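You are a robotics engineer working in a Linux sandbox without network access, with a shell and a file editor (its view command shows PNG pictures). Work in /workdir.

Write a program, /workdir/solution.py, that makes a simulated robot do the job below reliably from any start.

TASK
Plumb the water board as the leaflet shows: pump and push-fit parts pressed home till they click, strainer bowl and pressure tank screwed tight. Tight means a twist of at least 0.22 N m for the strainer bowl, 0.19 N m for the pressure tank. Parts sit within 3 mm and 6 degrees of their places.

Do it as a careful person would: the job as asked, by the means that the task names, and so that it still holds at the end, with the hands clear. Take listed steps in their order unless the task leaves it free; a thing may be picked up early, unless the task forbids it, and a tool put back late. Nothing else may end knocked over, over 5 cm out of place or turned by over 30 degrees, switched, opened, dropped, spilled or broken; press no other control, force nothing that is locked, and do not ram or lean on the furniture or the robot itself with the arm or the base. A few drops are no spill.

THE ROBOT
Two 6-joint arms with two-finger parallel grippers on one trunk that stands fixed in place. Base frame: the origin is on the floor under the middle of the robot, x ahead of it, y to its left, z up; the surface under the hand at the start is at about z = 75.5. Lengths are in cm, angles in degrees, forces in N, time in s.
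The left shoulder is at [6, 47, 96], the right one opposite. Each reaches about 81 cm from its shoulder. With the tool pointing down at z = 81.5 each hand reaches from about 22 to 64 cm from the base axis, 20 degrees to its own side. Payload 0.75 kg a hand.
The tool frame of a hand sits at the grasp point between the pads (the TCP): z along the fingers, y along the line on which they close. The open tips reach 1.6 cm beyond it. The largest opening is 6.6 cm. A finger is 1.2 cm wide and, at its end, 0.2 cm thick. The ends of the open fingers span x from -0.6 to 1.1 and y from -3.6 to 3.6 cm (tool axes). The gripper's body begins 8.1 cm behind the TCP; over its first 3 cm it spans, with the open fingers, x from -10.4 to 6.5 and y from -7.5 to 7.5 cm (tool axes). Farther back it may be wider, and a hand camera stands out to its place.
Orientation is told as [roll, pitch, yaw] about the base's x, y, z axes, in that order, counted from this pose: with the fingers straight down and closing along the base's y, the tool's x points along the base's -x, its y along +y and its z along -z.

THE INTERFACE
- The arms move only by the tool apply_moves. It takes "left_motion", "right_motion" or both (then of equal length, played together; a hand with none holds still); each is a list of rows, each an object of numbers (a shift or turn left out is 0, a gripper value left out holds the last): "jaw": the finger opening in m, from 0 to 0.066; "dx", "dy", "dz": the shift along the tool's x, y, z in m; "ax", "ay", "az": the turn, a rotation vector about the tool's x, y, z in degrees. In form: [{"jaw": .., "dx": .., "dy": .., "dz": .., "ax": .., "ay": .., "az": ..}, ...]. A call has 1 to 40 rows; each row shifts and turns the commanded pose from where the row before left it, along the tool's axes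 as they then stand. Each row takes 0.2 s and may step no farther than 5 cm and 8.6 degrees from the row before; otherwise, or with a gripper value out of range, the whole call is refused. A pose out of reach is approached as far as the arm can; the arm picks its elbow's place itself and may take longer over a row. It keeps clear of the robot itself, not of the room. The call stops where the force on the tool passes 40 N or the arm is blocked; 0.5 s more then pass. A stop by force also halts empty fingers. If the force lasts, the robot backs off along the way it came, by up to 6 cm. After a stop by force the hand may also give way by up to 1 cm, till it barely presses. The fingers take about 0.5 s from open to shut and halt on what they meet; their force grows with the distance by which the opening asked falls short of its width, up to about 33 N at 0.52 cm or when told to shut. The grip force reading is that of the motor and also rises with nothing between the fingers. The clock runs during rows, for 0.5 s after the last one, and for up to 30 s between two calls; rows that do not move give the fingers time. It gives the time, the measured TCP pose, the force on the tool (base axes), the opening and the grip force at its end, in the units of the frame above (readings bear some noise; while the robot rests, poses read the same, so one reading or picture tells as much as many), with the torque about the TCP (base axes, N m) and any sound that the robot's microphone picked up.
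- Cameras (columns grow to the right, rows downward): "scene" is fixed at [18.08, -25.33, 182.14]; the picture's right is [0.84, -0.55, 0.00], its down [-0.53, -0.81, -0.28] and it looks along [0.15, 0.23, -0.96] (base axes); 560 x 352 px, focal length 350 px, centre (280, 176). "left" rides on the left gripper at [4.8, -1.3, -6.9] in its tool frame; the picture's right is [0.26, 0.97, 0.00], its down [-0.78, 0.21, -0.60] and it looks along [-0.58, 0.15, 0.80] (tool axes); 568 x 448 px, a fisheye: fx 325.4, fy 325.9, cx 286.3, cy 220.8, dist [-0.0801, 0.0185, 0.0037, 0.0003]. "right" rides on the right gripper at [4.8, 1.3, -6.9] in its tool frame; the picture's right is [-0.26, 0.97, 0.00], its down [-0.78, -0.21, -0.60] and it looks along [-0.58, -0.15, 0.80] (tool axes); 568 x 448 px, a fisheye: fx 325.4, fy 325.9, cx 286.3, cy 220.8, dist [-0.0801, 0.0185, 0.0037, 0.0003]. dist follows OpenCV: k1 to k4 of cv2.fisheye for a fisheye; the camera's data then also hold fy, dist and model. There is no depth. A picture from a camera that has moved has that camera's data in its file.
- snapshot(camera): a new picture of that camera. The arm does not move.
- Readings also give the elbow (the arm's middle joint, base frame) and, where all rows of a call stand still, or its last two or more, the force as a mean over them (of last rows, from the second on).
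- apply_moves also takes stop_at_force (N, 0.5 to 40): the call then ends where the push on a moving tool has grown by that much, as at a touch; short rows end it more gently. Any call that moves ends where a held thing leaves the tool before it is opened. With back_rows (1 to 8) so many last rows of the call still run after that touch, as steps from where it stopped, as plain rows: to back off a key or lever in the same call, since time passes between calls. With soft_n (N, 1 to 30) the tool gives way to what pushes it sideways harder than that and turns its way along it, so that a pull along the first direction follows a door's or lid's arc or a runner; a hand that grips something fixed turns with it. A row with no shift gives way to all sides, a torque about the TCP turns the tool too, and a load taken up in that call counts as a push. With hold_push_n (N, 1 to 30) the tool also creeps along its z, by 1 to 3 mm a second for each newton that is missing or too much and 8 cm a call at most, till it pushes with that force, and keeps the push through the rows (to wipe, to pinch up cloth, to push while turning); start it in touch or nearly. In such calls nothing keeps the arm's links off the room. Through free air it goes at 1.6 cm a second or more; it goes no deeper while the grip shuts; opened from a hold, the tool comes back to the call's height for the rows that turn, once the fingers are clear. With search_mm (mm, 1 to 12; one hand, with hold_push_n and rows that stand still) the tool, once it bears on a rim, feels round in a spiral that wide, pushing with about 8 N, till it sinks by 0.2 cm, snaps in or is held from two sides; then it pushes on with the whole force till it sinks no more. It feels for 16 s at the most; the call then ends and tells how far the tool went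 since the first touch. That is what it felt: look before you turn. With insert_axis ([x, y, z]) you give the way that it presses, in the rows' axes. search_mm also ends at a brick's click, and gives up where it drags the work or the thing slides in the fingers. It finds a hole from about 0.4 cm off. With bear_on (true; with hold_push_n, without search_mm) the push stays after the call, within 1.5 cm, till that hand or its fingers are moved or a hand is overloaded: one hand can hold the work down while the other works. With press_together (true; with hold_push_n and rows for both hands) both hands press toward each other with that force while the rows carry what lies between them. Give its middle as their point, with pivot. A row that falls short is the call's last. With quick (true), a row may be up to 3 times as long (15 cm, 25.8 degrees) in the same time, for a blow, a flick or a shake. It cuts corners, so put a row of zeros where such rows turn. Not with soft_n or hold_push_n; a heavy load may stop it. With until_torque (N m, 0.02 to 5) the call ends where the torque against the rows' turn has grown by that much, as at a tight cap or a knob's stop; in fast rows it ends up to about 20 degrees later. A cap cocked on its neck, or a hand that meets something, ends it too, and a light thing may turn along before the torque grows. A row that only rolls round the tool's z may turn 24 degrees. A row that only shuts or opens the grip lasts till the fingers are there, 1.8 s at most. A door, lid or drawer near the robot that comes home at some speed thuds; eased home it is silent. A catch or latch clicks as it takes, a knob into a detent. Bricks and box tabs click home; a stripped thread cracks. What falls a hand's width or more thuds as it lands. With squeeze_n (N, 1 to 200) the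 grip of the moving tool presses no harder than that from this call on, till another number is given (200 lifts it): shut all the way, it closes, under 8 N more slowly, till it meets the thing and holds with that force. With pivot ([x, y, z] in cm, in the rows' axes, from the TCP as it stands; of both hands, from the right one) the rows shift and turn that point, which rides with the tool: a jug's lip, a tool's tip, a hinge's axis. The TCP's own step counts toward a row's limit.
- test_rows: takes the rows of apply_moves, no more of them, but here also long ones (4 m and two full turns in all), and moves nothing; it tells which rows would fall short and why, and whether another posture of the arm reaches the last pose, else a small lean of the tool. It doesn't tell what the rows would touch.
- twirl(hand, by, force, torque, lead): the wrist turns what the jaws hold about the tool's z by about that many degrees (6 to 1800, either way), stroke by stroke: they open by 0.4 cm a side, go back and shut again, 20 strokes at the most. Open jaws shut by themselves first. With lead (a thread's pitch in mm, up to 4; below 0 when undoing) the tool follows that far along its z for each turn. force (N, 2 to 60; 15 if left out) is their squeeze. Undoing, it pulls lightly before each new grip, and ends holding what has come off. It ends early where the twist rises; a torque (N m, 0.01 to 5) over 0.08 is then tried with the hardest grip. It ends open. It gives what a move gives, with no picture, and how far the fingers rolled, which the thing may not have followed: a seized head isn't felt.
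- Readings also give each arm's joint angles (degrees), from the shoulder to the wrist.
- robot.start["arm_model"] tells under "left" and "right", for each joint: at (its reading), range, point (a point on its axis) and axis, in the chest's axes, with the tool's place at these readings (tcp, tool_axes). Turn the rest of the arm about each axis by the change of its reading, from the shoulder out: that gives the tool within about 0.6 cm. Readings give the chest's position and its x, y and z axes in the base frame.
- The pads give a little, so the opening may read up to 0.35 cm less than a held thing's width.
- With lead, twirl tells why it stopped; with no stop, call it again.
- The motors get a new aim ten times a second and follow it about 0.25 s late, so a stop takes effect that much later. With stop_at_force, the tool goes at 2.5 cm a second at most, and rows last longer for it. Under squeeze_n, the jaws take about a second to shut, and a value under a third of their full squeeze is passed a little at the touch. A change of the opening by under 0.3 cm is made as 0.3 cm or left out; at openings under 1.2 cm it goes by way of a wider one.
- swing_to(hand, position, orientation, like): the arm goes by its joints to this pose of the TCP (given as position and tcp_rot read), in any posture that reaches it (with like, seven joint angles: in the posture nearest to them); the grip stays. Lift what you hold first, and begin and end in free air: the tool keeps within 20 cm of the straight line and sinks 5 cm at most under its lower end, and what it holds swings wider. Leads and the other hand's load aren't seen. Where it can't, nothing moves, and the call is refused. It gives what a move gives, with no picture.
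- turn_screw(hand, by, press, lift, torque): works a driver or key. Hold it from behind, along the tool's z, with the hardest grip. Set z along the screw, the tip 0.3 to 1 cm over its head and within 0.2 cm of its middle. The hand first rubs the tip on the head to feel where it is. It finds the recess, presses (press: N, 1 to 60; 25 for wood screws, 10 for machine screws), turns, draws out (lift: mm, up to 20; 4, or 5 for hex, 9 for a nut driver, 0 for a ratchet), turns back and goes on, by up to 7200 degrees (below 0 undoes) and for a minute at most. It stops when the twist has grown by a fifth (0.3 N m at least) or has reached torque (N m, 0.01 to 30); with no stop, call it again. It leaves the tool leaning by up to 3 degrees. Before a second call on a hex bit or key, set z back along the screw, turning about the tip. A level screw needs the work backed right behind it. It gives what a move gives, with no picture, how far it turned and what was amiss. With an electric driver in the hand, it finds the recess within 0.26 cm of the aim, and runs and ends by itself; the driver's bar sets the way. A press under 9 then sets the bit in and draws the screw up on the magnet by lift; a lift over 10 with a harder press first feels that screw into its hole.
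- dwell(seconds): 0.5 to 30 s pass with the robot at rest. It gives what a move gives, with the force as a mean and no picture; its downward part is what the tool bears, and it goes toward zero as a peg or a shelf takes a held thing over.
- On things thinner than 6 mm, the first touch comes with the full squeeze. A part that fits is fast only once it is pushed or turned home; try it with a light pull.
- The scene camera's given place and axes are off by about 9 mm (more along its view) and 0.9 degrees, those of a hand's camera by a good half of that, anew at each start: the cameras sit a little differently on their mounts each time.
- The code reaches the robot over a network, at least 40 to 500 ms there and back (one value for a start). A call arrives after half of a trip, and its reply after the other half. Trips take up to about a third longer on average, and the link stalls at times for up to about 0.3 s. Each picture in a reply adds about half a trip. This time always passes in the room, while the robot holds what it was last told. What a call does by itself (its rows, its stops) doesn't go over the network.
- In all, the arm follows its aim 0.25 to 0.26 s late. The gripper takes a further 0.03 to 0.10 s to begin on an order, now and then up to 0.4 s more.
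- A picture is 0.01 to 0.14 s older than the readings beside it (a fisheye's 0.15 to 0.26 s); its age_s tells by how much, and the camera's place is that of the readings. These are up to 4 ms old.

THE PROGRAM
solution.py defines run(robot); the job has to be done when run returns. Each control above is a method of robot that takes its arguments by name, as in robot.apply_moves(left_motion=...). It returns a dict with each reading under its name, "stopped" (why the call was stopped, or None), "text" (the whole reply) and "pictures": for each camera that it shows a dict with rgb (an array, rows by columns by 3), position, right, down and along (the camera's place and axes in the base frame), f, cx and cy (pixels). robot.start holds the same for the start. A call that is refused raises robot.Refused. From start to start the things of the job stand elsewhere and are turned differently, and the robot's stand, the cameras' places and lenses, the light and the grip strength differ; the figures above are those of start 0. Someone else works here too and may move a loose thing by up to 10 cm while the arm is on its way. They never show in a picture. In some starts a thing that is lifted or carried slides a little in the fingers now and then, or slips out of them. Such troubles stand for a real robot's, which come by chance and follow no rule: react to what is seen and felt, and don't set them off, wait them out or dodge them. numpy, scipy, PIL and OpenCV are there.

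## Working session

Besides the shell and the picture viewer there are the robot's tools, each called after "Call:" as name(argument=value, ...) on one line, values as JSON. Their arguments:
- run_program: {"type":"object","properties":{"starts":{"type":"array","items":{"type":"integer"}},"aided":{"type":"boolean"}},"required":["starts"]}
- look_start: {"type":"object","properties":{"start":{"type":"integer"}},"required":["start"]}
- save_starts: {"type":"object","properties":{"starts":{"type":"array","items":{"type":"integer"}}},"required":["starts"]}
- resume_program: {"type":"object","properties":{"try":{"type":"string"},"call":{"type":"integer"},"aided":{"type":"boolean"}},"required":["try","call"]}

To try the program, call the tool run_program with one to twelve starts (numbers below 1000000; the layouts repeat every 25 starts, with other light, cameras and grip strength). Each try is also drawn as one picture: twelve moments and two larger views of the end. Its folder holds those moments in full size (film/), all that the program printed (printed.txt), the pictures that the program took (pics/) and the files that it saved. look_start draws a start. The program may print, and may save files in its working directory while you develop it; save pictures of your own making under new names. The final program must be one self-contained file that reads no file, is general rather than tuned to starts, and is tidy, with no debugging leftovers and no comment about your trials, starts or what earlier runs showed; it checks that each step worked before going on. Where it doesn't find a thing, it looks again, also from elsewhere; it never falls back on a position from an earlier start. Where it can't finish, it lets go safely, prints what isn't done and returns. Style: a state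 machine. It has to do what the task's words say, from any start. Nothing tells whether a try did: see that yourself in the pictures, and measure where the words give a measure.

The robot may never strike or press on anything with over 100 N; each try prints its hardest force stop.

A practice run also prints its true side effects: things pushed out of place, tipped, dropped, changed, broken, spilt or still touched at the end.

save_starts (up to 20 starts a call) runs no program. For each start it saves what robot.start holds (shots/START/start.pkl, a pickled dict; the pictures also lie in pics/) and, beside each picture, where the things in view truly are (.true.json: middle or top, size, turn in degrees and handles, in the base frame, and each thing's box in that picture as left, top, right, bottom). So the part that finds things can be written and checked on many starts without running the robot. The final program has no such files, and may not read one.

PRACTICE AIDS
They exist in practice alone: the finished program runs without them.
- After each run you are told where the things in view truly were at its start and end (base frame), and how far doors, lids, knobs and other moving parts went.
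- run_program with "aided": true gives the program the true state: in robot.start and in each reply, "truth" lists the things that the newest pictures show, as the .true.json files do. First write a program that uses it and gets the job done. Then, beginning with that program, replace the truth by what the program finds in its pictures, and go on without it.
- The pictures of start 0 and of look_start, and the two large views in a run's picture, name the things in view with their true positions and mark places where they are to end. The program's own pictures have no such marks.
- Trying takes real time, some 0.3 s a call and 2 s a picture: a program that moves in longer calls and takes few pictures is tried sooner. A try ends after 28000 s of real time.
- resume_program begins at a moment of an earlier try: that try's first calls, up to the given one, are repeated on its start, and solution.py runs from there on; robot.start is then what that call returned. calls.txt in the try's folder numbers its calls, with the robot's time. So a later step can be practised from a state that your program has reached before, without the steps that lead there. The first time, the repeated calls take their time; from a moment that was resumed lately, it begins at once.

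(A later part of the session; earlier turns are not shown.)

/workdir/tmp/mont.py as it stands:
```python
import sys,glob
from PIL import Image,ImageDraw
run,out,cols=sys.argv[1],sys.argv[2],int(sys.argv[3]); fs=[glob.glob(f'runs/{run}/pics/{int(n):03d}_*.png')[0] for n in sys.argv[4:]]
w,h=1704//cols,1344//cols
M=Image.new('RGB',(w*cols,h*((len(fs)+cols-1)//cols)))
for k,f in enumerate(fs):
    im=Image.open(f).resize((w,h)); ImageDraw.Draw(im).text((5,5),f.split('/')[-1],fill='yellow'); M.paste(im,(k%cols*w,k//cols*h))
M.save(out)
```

View /workdir/tmp/m1.png

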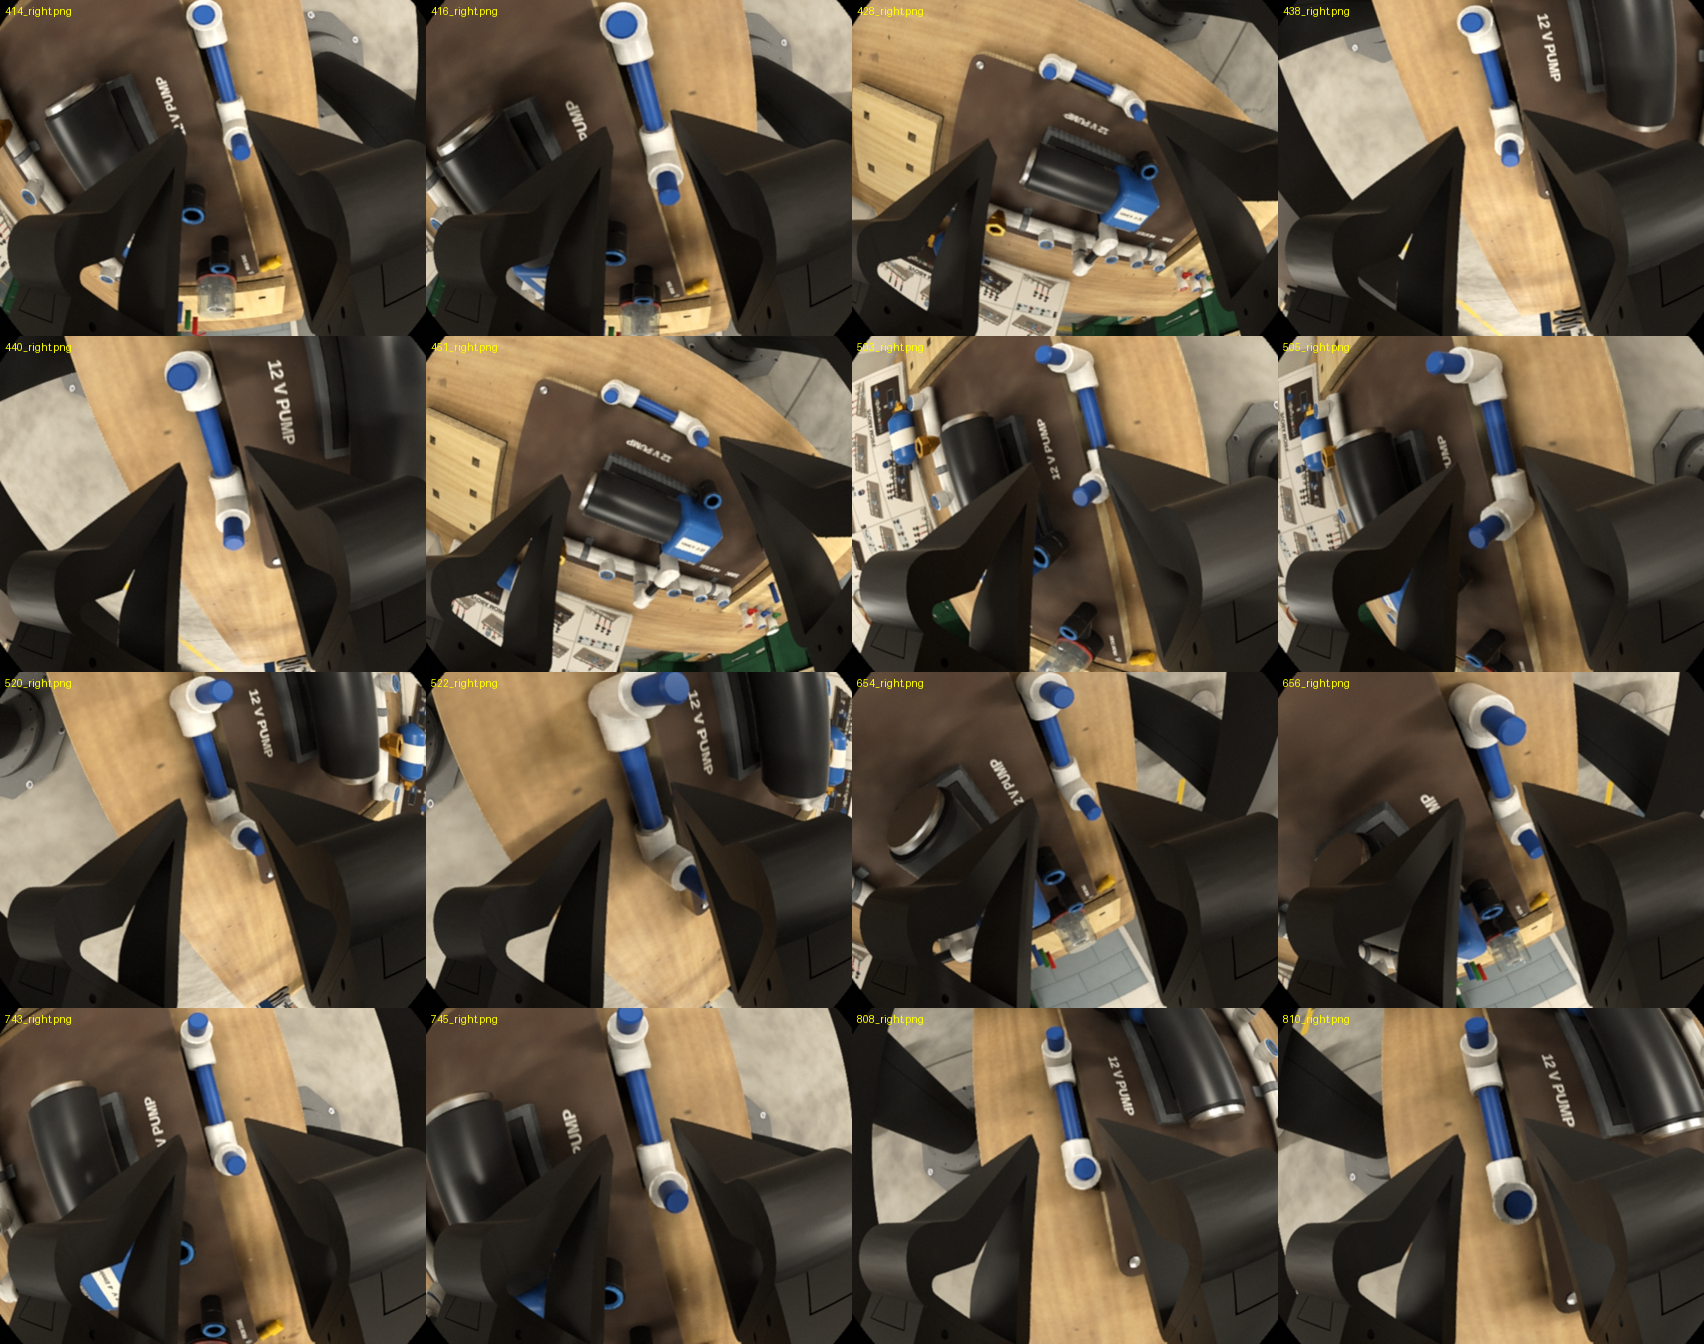

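```bash
cd /workdir; python3 tmp/mont.py 057_start703 tmp/m2.png 4 894 896 958 962 966 995 1000 1005 1038 1041 1046 1080 1083 1101 1116 1229; cat tmp/us.py | head -40; ls tmp/*.py | tr '\n' ' '; sed -n 1,66p src/40_fit.py
```

```text
"""offline replay of the first survey of an unaided run: us.py RUN start..."""
import sys; sys.path.insert(0,'tmp')
from bw import *
def first_survey(run,s):
    d=f'runs/{run}_start{s}'; F=Fake(d); F.start=start(s); job=Job(F); job.rig.robot=F
    pics=sorted(glob.glob(d+'/pics/*.png'),key=lambda f:int(os.path.basename(f).split('_')[0]))[3:]
    views=[]; 
    sides=[f.split('_')[-1][:-4] for f in pics]; nr=sides.index('left'); nl=sides[nr:].index('right')
    def look_round():
        for f,side in list(zip(pics,sides))[:nr+min(nl,10)]:
            arm=getattr(job.rig,side); other=job.rig.other(arm)
            if side=='left': other.joints=HOME.copy()
            F.q=[f]; views.append(job.eyes.view(arm))
        return views
    job.look_round=look_round; job.survey(); job.pics=pics[len(views):]
    return job,views
def report(job,s):
    T=truth(s); out=[]
    for p in job.parts:
        ts=[t for t in T if p.name.split()[-1] in t['name'] and (p.name.split()[0] in t['name'] or 'riser' in p.name or ' ' not in p.name)]
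        if p.name=='stop': ts=[t for t in ts if 'blank' in t['name']]
        if p.pose is None: out.append(f'{p.name}:NONE'); continue
        if not ts: continue
        e=min(norm(carry(p.pose,{'pump':(0,.45,0)}.get(p.name,(-.75*('valve' in p.name),0,0))+t['size'][2]/2*Z)-t['centre']) for t in ts)
        if e>.45 or p.leans: out.append(f"{p.name}:{e:.1f}{'L' if p.leans else ''} t{angle(p.pose[:3,2],Z):.0f}/{ts[0]['tilt']}")
    return out
if __name__=='__main__':
  for s in map(int,sys.argv[2:]):
    t=time.process_time(); job,views=first_survey(sys.argv[1],s); print(s,len(views),report(job,s),f'{time.process_time()-t:.0f}s',flush=True)
tmp/a1.py tmp/a2.py tmp/a3.py tmp/a4.py tmp/an.py tmp/an2.py tmp/b0.py tmp/b1.py tmp/bd.py tmp/built.py tmp/bw.py tmp/bw2.py tmp/c1.py tmp/c2.py tmp/c3.py tmp/c4.py tmp/cem.py tmp/cl.py tmp/d1.py tmp/dp.py tmp/e1.py tmp/e2.py tmp/e3.py tmp/e4.py tmp/e41.py tmp/e42.py tmp/e5.py tmp/e6.py tmp/exp35.py tmp/f.py tmp/f1.py tmp/f2.py tmp/f3.py tmp/fg.py tmp/fr.py tmp/fr2.py tmp/fr3.py tmp/g.py tmp/g1.py tmp/gm.py tmp/h1.py tmp/h2.py tmp/h3.py tmp/h4.py tmp/h5.py tmp/h6.py tmp/hb.py tmp/hx.py tmp/jq.py tmp/k0.py tmp/k1.py tmp/l1.py tmp/lay.py tmp/lay2.py tmp/ld.py tmp/lf.py tmp/mont.py tmp/near.py tmp/o.py tmp/od.py tmp/p1.py tmp/p2.py tmp/p3.py tmp/pa.py tmp/pe.py tmp/pg.py tmp/ph.py tmp/ph2.py tmp/pl.py tmp/pp.py tmp/pt.py tmp/pu.py tmp/r1.py tmp/r2.py tmp/rc.py tmp/rk.py tmp/rp.py tmp/rs.py tmp/sh.py tmp/sl.py tmp/slips.py tmp/sol.py tmp/sol_new.py tmp/sol_test.py tmp/solution_043.py tmp/solution_051.py tmp/solution_052.py tmp/solution_053.py tmp/solution_057.py tmp/st.py tmp/sv.py tmp/t1.py tmp/t10.py tmp/t11.py tmp/t12.py tmp/t2.py tmp/t3.py tmp/t4.py tmp/t5.py tmp/t6.py tmp/t7.py tmp/t9.py tmp/tab.py tmp/tk.py tmp/tk2.py tmp/top.py tmp/tq.py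 tmp/tr.py tmp/us.py tmp/us2.py tmp/us3.py tmp/us4.py tmp/us5.py tmp/us6.py tmp/v.py tmp/v1.py tmp/v2.py tmp/w.py tmp/w1.py tmp/x.py tmp/z.py # ---------------------------------------------------------------- pictures and model fitting

TONE_AXES = np.array([[1 / 3, 1 / 3, 1 / 3], [1.0, -1.0, 0.0], [-0.7, -0.7, 1.4]]).T


def tone(rgb):
    """Log brightness and two log colour ratios; differences of these don't depend on the light."""
    return np.log(np.asarray(rgb, np.float32) + 14) @ TONE_AXES.astype(np.float32)


class View:
    """A picture with its lens and the pose of its camera."""

    def __init__(self, picture):
        self.rgb = np.ascontiguousarray(picture['rgb'][..., :3])
        self.pose = frame(picture['along'], picture['down'], picture['position'])
        self.focal = np.array([picture['f'], picture.get('fy', picture['f'])], float)
        self.centre = np.array([picture['cx'], picture['cy']], float)
        self.dist = np.array(picture['dist']) if picture.get('model') == 'fisheye' else None
        self.size = np.array(self.rgb.shape[1::-1])
        self.hand, self.blurred = [], {}

    @property
    def position(self):
        return self.pose[:3, 3]

    def _bend(self, theta):
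        if self.dist is None:
            return np.tan(np.minimum(theta, 1.5))
        return theta * np.polyval(np.r_[self.dist[::-1], 1], np.minimum(theta, 1.4) ** 2)

    def project(self, points):
        local = (points - self.position) @ self.pose[:3, :3]
        radius = np.hypot(local[..., 0], local[..., 1]) + 1e-9
        scale = self._bend(np.arctan2(radius, local[..., 2])) / radius
        return local[..., :2] * scale[..., None] * self.focal + self.centre

    def rays(self, pixels):
        flat = (pixels - self.centre) / self.focal
        radius = norm(flat) + 1e-9
        angles = np.linspace(0, 1.4, 400)
        theta = np.interp(radius, self._bend(angles), angles)
        local = np.concatenate([flat * (np.sin(theta) / radius)[..., None], np.cos(theta)[..., None]], -1)
        return local @ self.pose[:3, :3].T

    def shows(self, pixels, margin=4):
        inside = ((pixels > margin) & (pixels < self.size - 1 - margin)).all(-1)
        return inside & (norm(pixels - self.centre) < 0.97 * self.focal[0] - margin)

    def sample(self, pixels, image=None):
        grid = pixels.reshape(-1, pixels.shape[-2], 2).astype(np.float32)
        image = self.rgb.astype(np.float32) if image is None else image
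        values = cv2.remap(image, grid, None, cv2.INTER_LINEAR, borderMode=cv2.BORDER_REPLICATE)
        return values.reshape(pixels.shape[:-1] + image.shape[2:])

    def tones(self, blur):
        if blur not in self.blurred:
            self.blurred = {blur: cv2.GaussianBlur(tone(self.rgb), (0, 0), blur * 0.6)}
        return self.blurred[blur]

    def on_level(self, pixels, z):
        """Where the rays through these pixels meet the height z."""
        rays = self.rays(pixels)
        return self.position + rays * ((z - self.position[2]) / np.minimum(rays[..., 2], -1e-3))[..., None]
```

View /workdir/tmp/m2.png

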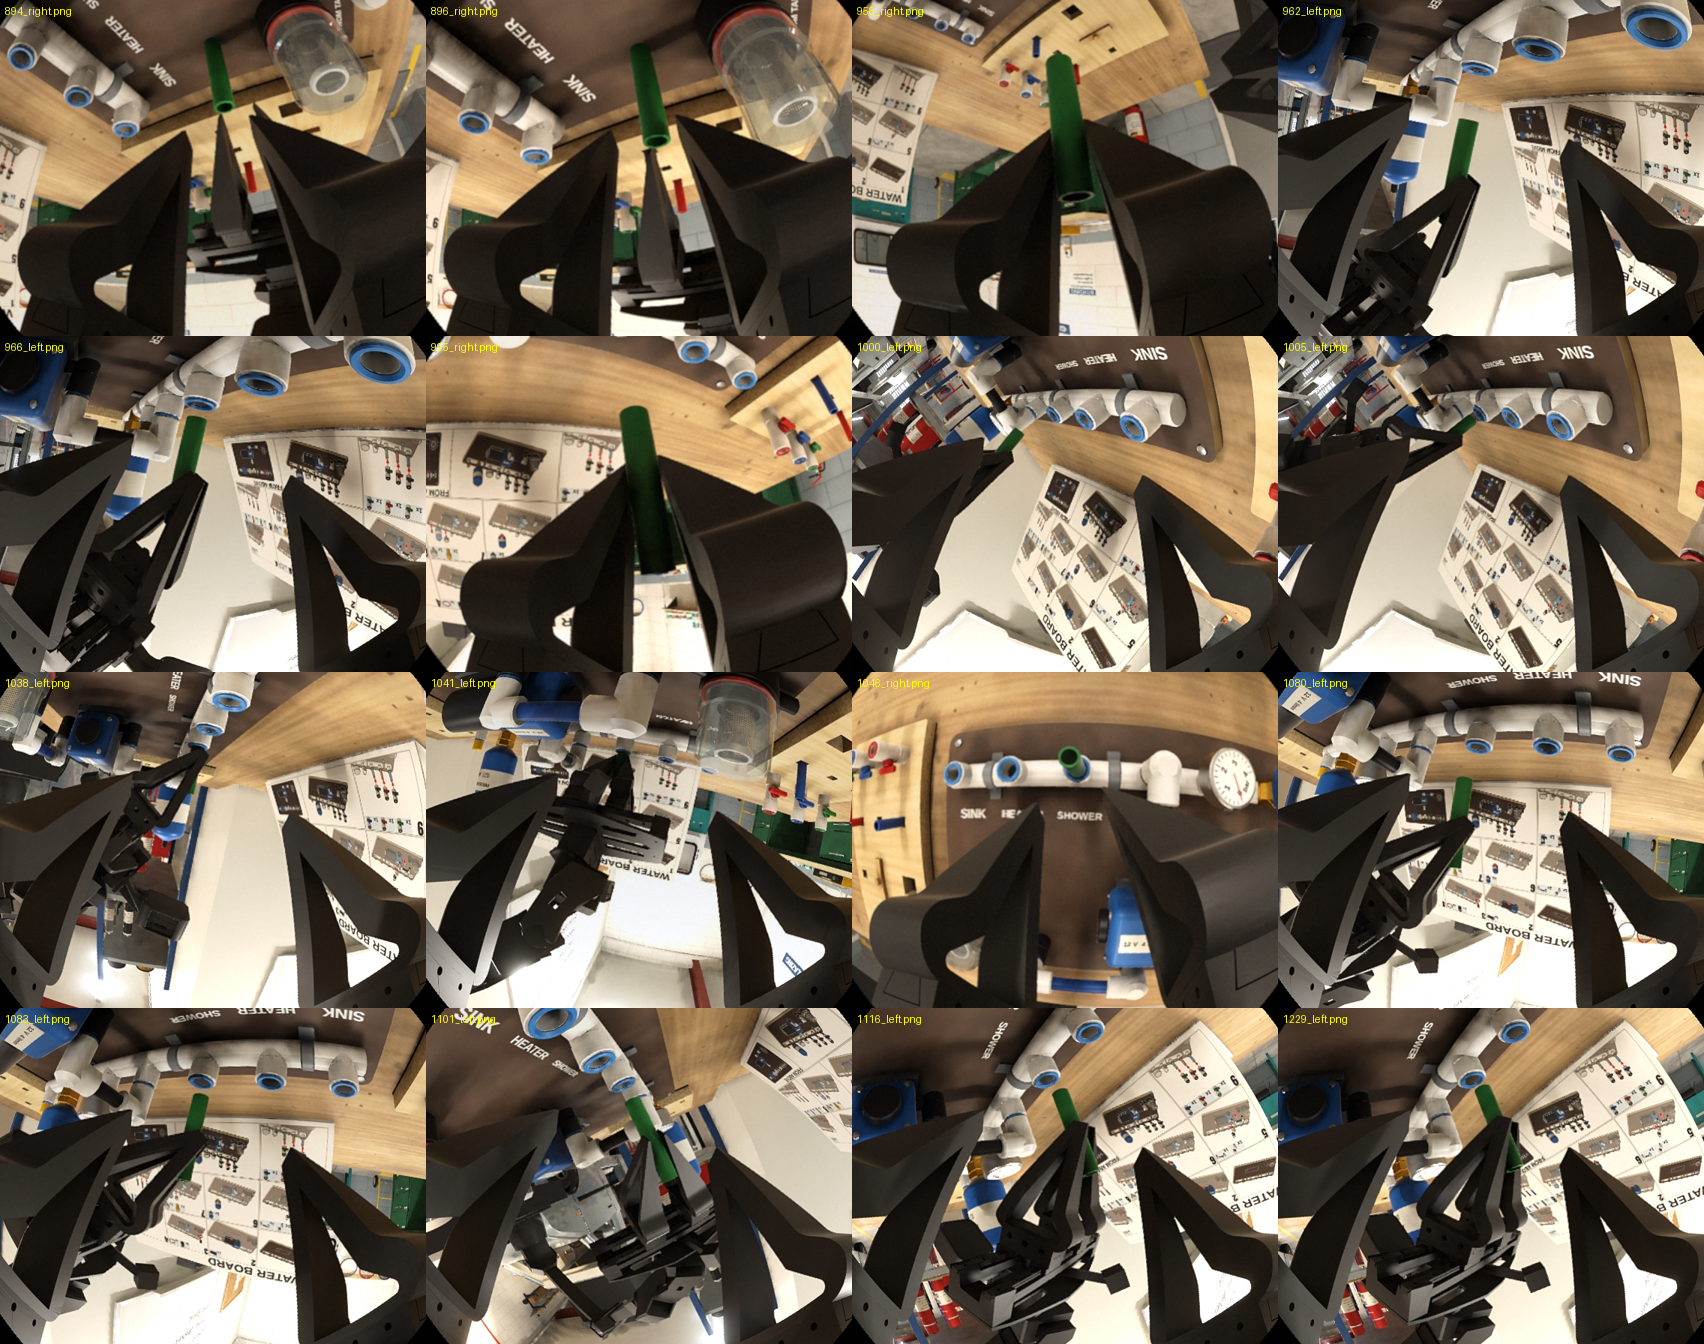

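Call:
save_starts(starts=[703,705])

```text
shots/703: start.pkl, pics/000_scene.true.json, pics/000_right.true.json, pics/000_left.true.json
shots/705: start.pkl, pics/000_scene.true.json, pics/000_right.true.json, pics/000_left.true.json
```

```bash
cd /workdir; sed -n 33,175p src/55_rig.py; sed -n 1,58p src/50_arm.py; grep -n "def riser_shape" -A6 src/30_parts.py;  grep -n "def stop_shape" -A6 src/30_parts.py; grep -n "resting_poses" src/*.py
```

```text
class Rig:
    """Both arms, the things around them, and the moves that keep clear of those."""

    def __init__(self, robot):
        self.robot = robot
        self.left, self.right = self.arms = [Arm(side, robot.start) for side in ('left', 'right')]
        self.bodies = []
        self.heard = ''

    def other(self, arm):
        return self.right if arm is self.left else self.left

    # -- clearance

    @contextlib.contextmanager
    def minding(self, space):
        """Keeps the arms out of a space in which things may stand unseen."""
        self.bodies.append(space)
        try:
            yield
        finally:
            self.bodies.remove(space)

    def gaps(self, balls, skip=(), within=3.0):
        """The smallest gap between each set of balls and the trunk, the table or the things on it."""
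        flat = balls.reshape(-1, 4)
        trunk = norm(np.maximum(flat[:, [0, 2]] - TRUNK, 0)) - 3.5
        gaps = np.minimum(np.minimum(flat[:, 2] - TABLE, trunk) - flat[:, 3], within)
        for body in self.bodies:
            if body.pose is not None and body not in skip:
                near = np.flatnonzero(norm(flat[:, :3] - body.middle) - flat[:, 3] < body.shape.reach + gaps)
                if len(near):
                    gaps[near] = body.distance(flat[near, :3], gaps[near] + flat[near, 3]) - flat[near, 3]
        return gaps.reshape(balls.shape[:-1]).min(-1)

    def clearance(self, arm, postures, width, skip=()):
        """The gap between an arm with its load and everything else, at each of a stack of postures."""
        balls, other = arm.balls(postures, width), self.other(arm)
        if arm.load:
            marks = np.c_[carry(inverse(arm.grip), arm.load.shape.marks), np.zeros(len(arm.load.shape.marks))]
            balls = np.concatenate([balls, placed(arm.forward(postures), marks)], -2)
        gaps = self.gaps(balls, [arm.load, *skip])
        return gaps if other in skip else np.minimum(gaps, ball_gaps(balls, other.balls(other.joints, other.width)))

    def room(self, arm):
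        """The same where the arm is now."""
        return self.clearance(arm, arm.joints[None], arm.width)[0]

    # -- calls

    def play(self, arm, rows, **options):
        """Plays the rows; raises Trouble if the robot stops short."""
        for first in range(0, len(rows), 40):
            reply = self.robot.apply_moves(**{f'{arm.side}_motion': rows[first:first + 40]}, **options)
            self.hear(arm, reply)
            if any('dx' in row for row in rows) and any('out of reach' in key for key in reply):
                arm.guess_aim()
                raise Halted(f'the {arm.side} arm fell short')

    def hear(self, arm, reply):
        self.heard += reply.get('heard') or ''
        for each in self.arms:
            each.read(reply)
        if reason := reply['stopped']:
            for each in self.arms:
                each.guess_aim()
            raise (Twisted if 'torque' in reason else Halted)(f'the {arm.side} arm {reason}')

    def fix_aim(self, arm):
        """Tells the arm its aim outright if that is in doubt and there is room, as rows only ever shift it."""
        if arm.aim_known and (np.abs(arm.strain) < arm.play + 1.2)[:3].all() or self.room(arm) < 1:
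            return
        aim = arm.joints + arm.lag(arm.joints)
        tool = arm.nominal(aim)
        angles = Rotation.from_matrix(tool[:3, :3] @ FINGERS_DOWN).as_euler('xyz', degrees=True)
        with contextlib.suppress(self.robot.Refused):
            reply = self.robot.swing_to(hand=arm.side, position=tool[:3, 3].tolist(), orientation=angles.tolist(),
                                        like=np.insert(arm.joints, 2, 0).tolist())
            self.hear(arm, reply)
            arm.aim, arm.aim_known = aim, True

    def move(self, arm, postures, pace=1.0, jaw=None, push=0, **options):
        """Moves through the postures, leading each joint by what its friction holds back, and pushing down so hard."""
        aims, here, lead = [], arm.joints, np.clip(arm.strain, -arm.play, arm.play)
        for posture in postures:
            extra = arm.give(posture, -push * Z, arm.nominal(posture)[:3, 3])
            way = posture - here + extra
            wanted = np.where(np.abs(way) > 0.03, arm.play * np.sign(way), lead)
            if pace < 0.5 and np.abs(wanted - lead).max() > 0.6:
                aims.append(here + arm.lag(here) + 0.15 * lead + 0.85 * wanted)
            aims.append(posture + arm.lag(posture) + wanted + extra)
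            here, lead = posture, wanted
        rows, before = arm.rows_to(aims, pace), arm.joints
        if jaw is not None:
            rows[max(len(rows) // 2, len(rows) - 4)]['jaw'] = jaw / 100
        self.play(arm, rows + [{}] * (pace > 0.1), **options, **({'quick': True} if pace > 1 else {}))
        return np.sign(lead) * ((arm.joints - before) * np.sign(lead) > 0.15)

    def line(self, arm, goal, pace=0.2):
        """Moves the tool straight to the goal."""
        start, step = arm.tool, offset(arm.tool, goal)
        count = int(np.ceil(max(norm(step[3:]) / 2.5, norm(step[:3]) / 8, 0.1)))
        postures = arm.solve(np.array([nudged(start, step * (k + 1) / count) for k in range(count)]))
        if arm.slack(postures).min() < -4:
            raise NoWay('a straight move is out of reach')
        self.move(arm, postures, pace)

    def nudge(self, arm, goal, point, axis, pace=0.08):
        """One small step that brings a point of the hand to where the goal has it; tells which joints slid.

        The shoulder is slow to reverse, so it keeps its way where a slight tilt or a slight miss
        along the axis allows it.
        """
        at = carry(arm.tool, point)
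        miss = np.r_[offset(arm.tool, goal)[:3], carry(goal, point) - at]
        weights = np.zeros((6, 6))
        weights[:3, :3] = np.eye(3) / 0.6
        weights[3:, 3:] = np.eye(3) / 0.03 - np.outer(axis, axis) * (1 / 0.03 - 1 / 0.12)
        matrix, options = weights @ arm.jacobian(arm.joints, at), []
        for free in ([0, 1, 2, 3, 4, 5], [0, 2, 3, 4, 5]):
            step = np.zeros(6)
            step[free] = np.linalg.lstsq(np.vstack([matrix[:, free], np.eye(len(free)) / 3]),
                                         np.r_[weights @ miss, np.zeros(len(free))], rcond=None)[0]
            options.append((norm(matrix @ step - weights @ miss) ** 2 + 5 * (step[1] * arm.strain[1] < 0), step))
        return self.move(arm, [arm.joints + min(options, key=lambda option: option[0])[1]], pace)

    def settle(self, arm, goal, point=PAD, axis=Z, within=0.06, tries=5):
        """Nudges the hand in free air till the point is at its goal, above all across the axis."""
        for _ in range(tries):
            miss = carry(goal, point) - carry(arm.tool, point)
            trace('settle', miss=miss, tilt=apart(arm.tool, goal)[1], strain=arm.strain, trim=arm.trim)
            if norm(np.cross(miss, axis)) < within and abs(miss @ axis) < 0.25 and apart(arm.tool, goal)[1] < 1.2:
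                return
            slid = self.nudge(arm, goal, point, axis)
            miss = carry(goal, point) - carry(arm.tool, point)
            if norm(miss - 0.5 * max(miss[2], 0) * Z) > 1.1:
                raise Trouble(f'something is in the way of the {arm.side} arm')
            arm.learn(slid)

    def creep(self, arm, goal, point, axis, stride, pace=0.08):
        """Advances along the axis to the goal in short steps that keep the course; False if something is in the way."""
        def left():
            return (carry(goal, point) - carry(arm.tool, point)) @ axis
# ---------------------------------------------------------------- the arms

UPPER_ARM, FOREARM, HAND, BEND = np.hypot(30, 6), 30.0, 19.97, np.degrees(np.arctan2(30, 6))
FINGERS_DOWN = np.diag([-1.0, 1.0, -1.0])
WRIST_TO_TOOL = shift(HAND, 0, 0) @ turn(Y, -90) @ pose(FINGERS_DOWN)
JOINT_LIMITS = np.array([(-100, -85, 17, -165, 14, -168), (110, 71.3, 152, 165, 112, 168)], float)
PLAY = np.array([0.13, 0.65, 0.3, 0.08, 0.25, 0.17])           # degrees that friction holds each idle joint back
COMPLIANCE = np.array([0.27, 0.3, 0.19, 1.2, 0.6, 2.5])        # degrees that each joint gives per N m
ERROR_SPREAD = np.array([0.8, 0.4, 0.7, 2.8, 1.8, 2.4, 0.5, 0.3, 0.3, 0.3, 0.3, 0.2, 0.2, 0.08, 0.08, 0.08])
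SHOULDER = np.eye(6)[1]
OPEN, FINGERTIP = 6.6, 1.6


def finger_shape(side):
    blade = [(x, side * y, z) for z, xs, ys in ((1.6, (-0.085, 0.955), (0, 0.01)), (-4, (-1.97, 2.05), (0.48, 2.59)))
             for x in xs for y in ys]
    return Shape([Hull(blade, BLACK), Rod((1.6, side * 0.54, -4), (1.6, side * 2.6, -4), 0.6, BLACK, trust=-1),
                  box((-2.6, 2.4), (side * 0.7, side * 3.3), (-9, -3.95), BLACK, trust=-1)], 0.12)


FINGERS = {side: finger_shape(side) for side in (-1, 1)}


def finger_bodies(tool, width):
    return [Body('finger', shape, tool @ shift(0, side * width / 2, 0)) for side, shape in FINGERS.items()]


PALM = Shape([box((-2.6, 2.6), (-7.5, 7.5), (-12, -8), BLACK, trust=-1),
              box((2.6, 6.5), (-3, 3), (-12, -6.9), BLACK, trust=-1),
              Rod((0, 0, -9), (0, 0, -23), 3.6, BLACK, trust=-1)])


def finger_balls(width):
    """Balls (x, y, z, radius) that fill both fingers, in the tool frame."""
    balls = []
    for z in (1.5, 1.0, 0.4, -0.3, -1.2, -2.3, -3.6, -5.2, -7.0):
        back = 1.6 - z
        radius = min(0.08 + 0.16 * back, 1.15)
        xs = np.linspace(max(-0.085 - 0.336 * back, -2.7) + radius, 0.955 + 0.21 * back - radius, 3)
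        balls += [(x, side * (width / 2 + 0.07 * back + radius), z, radius) for x in xs for side in (-1, 1)]
    return np.array(balls)


PALM_BALLS = np.array([(x, y, z, 1.1) for x in (-1.7, 1.7) for y in (-6.7, 6.7) for z in (-9, -10.6)]
                      + [(0, y, -9.9, 2.4) for y in (-5.7, -2.85, 0, 2.85, 5.7)]
                      + [(4.7, -1, -8, 2.1), (4.7, 1, -8, 2.1), (3.2, 0, -11, 2.3),
                         (-8.2, -0.9, -12, 2.9), (-8.2, 0.9, -12, 2.9), (-4.2, 0, -13, 2.7),
                         (0, 0, -13.5, 3.4), (0, 0, -17, 3.3), (0, 0, -20, 3.8)])


def hand_balls(width):
    return np.vstack([finger_balls(width), PALM_BALLS])


def placed(poses, balls):
    centres = carry(poses, balls[:, :3])
    return np.concatenate([centres, np.broadcast_to(balls[:, 3:], centres.shape[:-1] + (1,))], -1)

147:def riser_shape(colour):
148-    return Shape([upright(0, 0, 0, 6.2, 0.59, colour),
149-                  upright(0, 0, 6.1, 6.21, 0.42, tuple(0.27 * c for c in colour), rims=(0, 1))], 0.2)
150-
151-
152-def valve_shape(colour):
153-    return Shape([*socket(0, 0, 0, 5.59, WHITE, tuple(0.8 * c + 50 for c in colour)),
126:def stop_shape():
127-    return Shape([upright(0, 0, 0, 1.73, 0.59, YELLOW, rims=(1, 0)), upright(0, 0, 1.73, 3.15, 0.9, YELLOW),
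128-                  upright(0, 0, 3.15, 3.3, 0.9, YELLOW, end_radius=0.72, rims=(0, 1))], 0.15)
129-
130-
131-def screen_shape():
132-    return Shape([upright(0, 0, 0, 0.22, 1.2, (160, 140, 115), trust=0.2),
src/62_find.py:6:def resting_poses(part):
src/62_find.py:103:        for rest in resting_poses(part):
src/65_plan.py:282:        for rest in resting_poses(part):
```

```bash
cd /workdir; sed -n 175,290p src/55_rig.py; grep -n "^PAD\|PAD =" src/*.py; grep -n "def follow" -A10 src/50_arm.py; grep -n "def arc" -A8 src/50_arm.py; cat tmp/bw.py | head -40; sed -n 1,47p src/35_jobs.py
```

```text
            return (carry(goal, point) - carry(arm.tool, point)) @ axis

        mark, lag = left(), max(6 * arm.softness(carry(arm.tool, point), axis), 0.25)
        while left() > 0.15:
            mark = max(mark - stride if mark > 1.3 * stride else min(mark - 0.15, 0), left() - max(stride, 1.2 * lag))
            slid = self.nudge(arm, shift(-mark * axis) @ goal, point, axis, pace)
            trace('creep', mark=mark, miss=carry(shift(-mark * axis) @ goal, point) - carry(arm.tool, point), F=arm.force, lag=lag)
            if left() > mark + lag or (axis[2] < -0.9 and arm.force[2] > 11 and left() > mark + 0.1):
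                return False
            if left() < mark + 0.15:
                arm.learn(slid)
        return True

    def sink(self, arm, point, by):
        """Lowers a point of the hand by so much, or till it touches.

        Only the shoulder moves: the other joints would do so in jerks.
        """
        level, aim = carry(arm.tool, point)[2] - by, arm.aim - arm.strain
        aim[1] += arm.play[1]
        while arm.strain[1] < arm.play[1] + 0.6 and (at := carry(arm.tool, point))[2] > level:
            aim = aim + SHOULDER * min((level - at[2]) / arm.arc(at)[2] + 0.05, 0.3)
            self.play(arm, arm.rows_to([aim], 0.08) + [{}])
            trace('sink', left=carry(arm.tool, point)[2] - level, strain=arm.strain)

    def grip(self, arm, jaw, squeeze=200):
        """Works the fingers, and waits till they are at rest."""
        for _ in range(8):
            before = arm.width
            self.play(arm, [{'jaw': jaw / 100}] + [{}] * (1 if squeeze > 8 else 4), squeeze_n=squeeze)
            if squeeze > 8 or abs(arm.width - before) < 0.04:
                return

    def bear(self, arm, goal, force, point, pace=0.12):
        """Aims at the goal, and so far beyond it that the point of the hand pushes down with the force."""
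        posture = arm.solve(goal)
        push = arm.give(posture, -force * Z, carry(goal, point))
        lead = arm.play * np.clip((posture - arm.joints + push) / 0.1, -1, 1)
        self.play(arm, arm.rows_to([posture + arm.lag(posture) + lead + push], pace) + [{}])

    # -- routes

    def travel(self, arm, goal, jaw=None):
        """Goes to the posture by a clear route, after the other arm has made way if need be."""
        other, ends = self.other(arm), arm.joints + np.linspace(0.2, 1, 9)[:, None] * (goal - arm.joints)
        if not other.load and ball_gaps(arm.balls(ends, OPEN), other.balls(other.joints, other.width)).min() < 2:
            self.park(other)
        self.go(arm, goal, jaw)

    def go(self, arm, goal, jaw=None):
        """Takes a roomy route if there is one, by way of the arm's home if need be; else a narrow one slowly."""
        self.fix_aim(arm)
        width, brisk = max(arm.width, jaw or 0), 1.0 if not arm.load else 0.4 if arm.handle.use == SHIFT else 0.8
        for margin, pace in ((2.5, brisk), (1.5, 0.45), (0.7, 0.25)):
            for stops in ([arm.joints, goal], [arm.joints, HOME, goal]):
                legs = [self.route(arm, np.array(ends), width, margin) for ends in zip(stops, stops[1:])]
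                if all(leg is not None for leg in legs):
                    self.move(arm, np.vstack(legs), min(pace, brisk), jaw)
                    return self.fix_aim(arm)
        raise NoWay(f'no clear route for the {arm.side} arm')

    @staticmethod
    def waypoints(arm, ends):
        """Postures behind, above and round both ends of a route, and over the way between them."""
        random, lifts = np.random.default_rng(0), np.array([(0, -1, 0, 0, 0.5, 0), (0, -1.5, 1, 0, 0.3, 0)])
        backs = translations(np.outer((3, 6, 10, 16), -Z))
        found = [arm.solve(tool @ backs) for tool in arm.forward(ends)]
        found += [ends + size * lift for size in (4, 8, 14, 22, 32) for lift in lifts]
        found += [ends + random.normal(size=(2, 6)) * 5 + random.uniform(0, 12) * lifts[1] for _ in range(14)]
        found += [ends.mean(0) + random.normal(size=(12, 6)) * 15 + 35 * lifts[1]]
        found += [arm.solve(shift(0, 0, height) @ arm.forward(np.linspace(*ends, 5)[1:-1])) for height in (6, 11)]
        return np.clip(np.vstack(found), *JOINT_LIMITS)

    def route(self, arm, ends, width, margin):
        """The shortest way between two postures that keeps the margin, except near its ends.

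        A load is kept low, so that it doesn't fall far if it slips.
        """
        tips, room = arm.forward(ends)[:, :3, 3], self.clearance(arm, ends, width)

        def clear(postures):
            away = norm(arm.forward(postures)[:, None, :3, 3] - tips)
            wanted = np.minimum((np.minimum(room, 0.6 * margin) - 0.15 + 0.06 * margin * away).min(1), margin)
            return self.clearance(arm, postures, width) >= wanted

        @functools.cache
        def passable(first, last):
            shares = np.linspace(0, 1, int(np.ceil(lengths[first, last] / 2)) + 2)[1:-1, None]
            return clear(nodes[first] + shares * (nodes[last] - nodes[first])).all()

        nodes = self.waypoints(arm, ends)
        nodes = np.vstack([ends, nodes[clear(nodes)]])
        heights = np.maximum(arm.forward(nodes)[:, 2, 3] - max(*tips[:, 2], TABLE + 17), 0) * bool(arm.load)
        lengths = np.abs(nodes - nodes[:, None]) @ (1.2, 1.2, 0.9, 0.3, 0.4, 0.2) + 2 + heights + heights[:, None]
        for _ in range(150):
            onward, path = dijkstra(lengths, indices=1, return_predecessors=True)[1], [0]
            if onward[0] < 0:
                break
            while path[-1] != 1:
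                path.append(onward[path[-1]])
            blocked = next((edge for edge in zip(path, path[1:]) if not passable(*edge)), None)
            if not blocked:
                return nodes[path[1:]]
            lengths[blocked] = lengths[blocked[::-1]] = np.inf
        return None

    @staticmethod
    def is_parked(arm):
        return np.abs(arm.joints - HOME)[:3].max() < 5

    def park(self, arm):
        """Draws the arm up and out of the other's way."""
        if not self.is_parked(arm):
            self.go(arm, HOME)
src/35_jobs.py:3:PAD = np.array([0.4, 0.0, 0.9])          # the middle of the finger pads, in the tool frame
85:    def follow(self):
86-        """Keeps the load with the hand."""
87-        if self.load:
88-            self.load.pose = self.tool @ inverse(self.grip)
89-
90-    def _links(self, joints):
91-        q = np.moveaxis(np.asarray(joints, float), -1, 0)
92-        upper = shift(self.shoulder) @ turn(Z, self.sign * q[0]) @ turn(Y, q[1] - BEND)
93-        elbow = upper @ shift(UPPER_ARM, 0, 0) @ turn(Y, q[2] - 90 + BEND)
94-        wrist = elbow @ shift(FOREARM, 0, 0) @ turn(X, self.sign * q[3])
95-        return elbow, wrist, wrist @ turn(Y, q[4]) @ turn(X, self.sign * q[5]) @ WRIST_TO_TOOL
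152:    def arc(self, point):
153-        """How a point of the hand moves as the shoulder sinks by a degree."""
154-        return self.jacobian(self.joints, point)[3:, 1]
155-
156-    def sag(self, joints):
157-        """How far the weight of the arm and its load bends each joint."""
158-        tool = self.nominal(joints)
159-        own = np.array([0, -0.25 - 0.025 * norm(tool[:2, 3] - self.shoulder[:2]), -0.2, 0, -0.1, 0])
160-        return own + self.give(joints, (self.load.weight if self.load else 0) * Z, tool[:3, 3])
from ld import *
import glob,re
import wrap as W
class Fake:
    truth=None; n=0
    def __init__(s,d): s.d=d; s.q=[]
    def snapshot(s,camera):
        f=s.q.pop(0); assert camera in f,(camera,f)
        c=json.load(open(f[:-3]+'json')); c['rgb']=cv2.imread(f)[...,::-1].copy()
        return {'pictures':{camera:c}}
FITS=[]
def tr(*w,**k):
    if w[0]=='spot': FITS.append(k['fit'])
S.trace=tr
def fresh(job):
    refresh(job,make_parts())
    job.rig.bodies[1].shape=wall_shape(); job.board.shape=board_shape()
    for b in job.rig.bodies: b.shape.__dict__.setdefault('clear',False)
ims=[]
if __name__=='__main__':
  for s in (12,13,15,16):
    d=f'runs/038_start{s}'; L=open(d+'/log.txt').read()
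    n=int(re.search(r'(\d+) == inspect bowl',L)[1]); job=load(d[5:],n); fresh(job); arm=job.arm; p=job.part
    pics=sorted(glob.glob(d+'/pics/*.png'),key=lambda f:int(os.path.basename(f).split('_')[0]))
    num=lambda f:int(os.path.basename(f).split('_')[0])
    F=job.rig.robot=Fake(d); off=[num(f) for f in pics]
    k=[i for i,f in enumerate(pics) if num(f)>=n-1000]
    g0=arm.grip.copy()
    # find the first picture after the lift
    first=int(re.search(r'== inspect bowl.*\n *(\d+) spot',L)[1])
    idx=len(re.findall(r'^ *\d+ (?:anchor)',L[:0]))
    calls=[l for l in open(d+'/calls.txt') if 'snapshot' in l]
    j=[int(l.split()[0].strip(':.')) for l in calls].index(first-1000)
    F.q=pics[len(pics)-len(calls)+j:]
    job.eyes.spot_held(arm,[job.eyes.view(arm)],arm.tool,0.6)
    def rep(tag):
        f=FITS[-1]; vs=list(dict.fromkeys(o.view for o in f.outlines))
        print(s,tag,'shares',[round(f.support(view=v)[0],2) for v in vs],'grip change',offset(inverse(g0),inverse(arm.grip@inverse(arm.bias))))
        return [draw(v,f.outlines,2,crop=(v.project(p.middle),110)) for v in vs]
    arm.bias=np.eye(4); ims+=rep('lift')
# ---------------------------------------------------------------- parts, their grips and their seats

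PAD = np.array([0.4, 0.0, 0.9])          # the middle of the finger pads, in the tool frame
LEANS, SPINS = np.arange(0, 181, 10), np.arange(0, 360, 10)

FIX, PASS, SHIFT = range(3)              # what a grip is good for at best: fixing a part, handing it over, or moving it
ASKEW, ENDWISE = (-30, 30), (75, 105)


class Handle(typing.NamedTuple):
    """A round stretch of a part where it may be gripped.

    bite is how far the fingertips pass its middle, and play how much wider they open. In a tight
    spot the grip may slide along it, and close at a slant in the given range. With a radius it is
    the wall of a ring round the axis. With a rise the hand comes down to it more steeply than it points.
    """

    middle: tuple
    axis: np.ndarray
    diameter: float
    bite: float = 0.7
    cost: float = 0
    use: int = FIX
    slide: float = 0
    slant: tuple = (-4, 4)
    play: float = 1.4
    radius: float = 0
    rise: float = 0

    @property
    def opening(self):
        return min(self.diameter + self.play, OPEN)


def grip_poses(handle, spin, lean, roll, bite, slide=0, slant=0, shove=0):
    """Poses of the tool in the part's frame.

    shove is how far off their middle the pads take it. Each number may be an array.
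    """
    def along(axis, lengths):
        return translations(np.atleast_1d(lengths)[:, None] * axis)

    return (frame(handle.axis, across(handle.axis)[0], handle.middle) @ along(Z, slide) @ turn(Z, spin)
            @ shift(handle.radius * Y) @ turn(X, slant) @ turn(Y, 180 - lean) @ turn(Z, roll)
            @ along(X, shove - PAD[0]) @ along(Z, bite - FINGERTIP))
```

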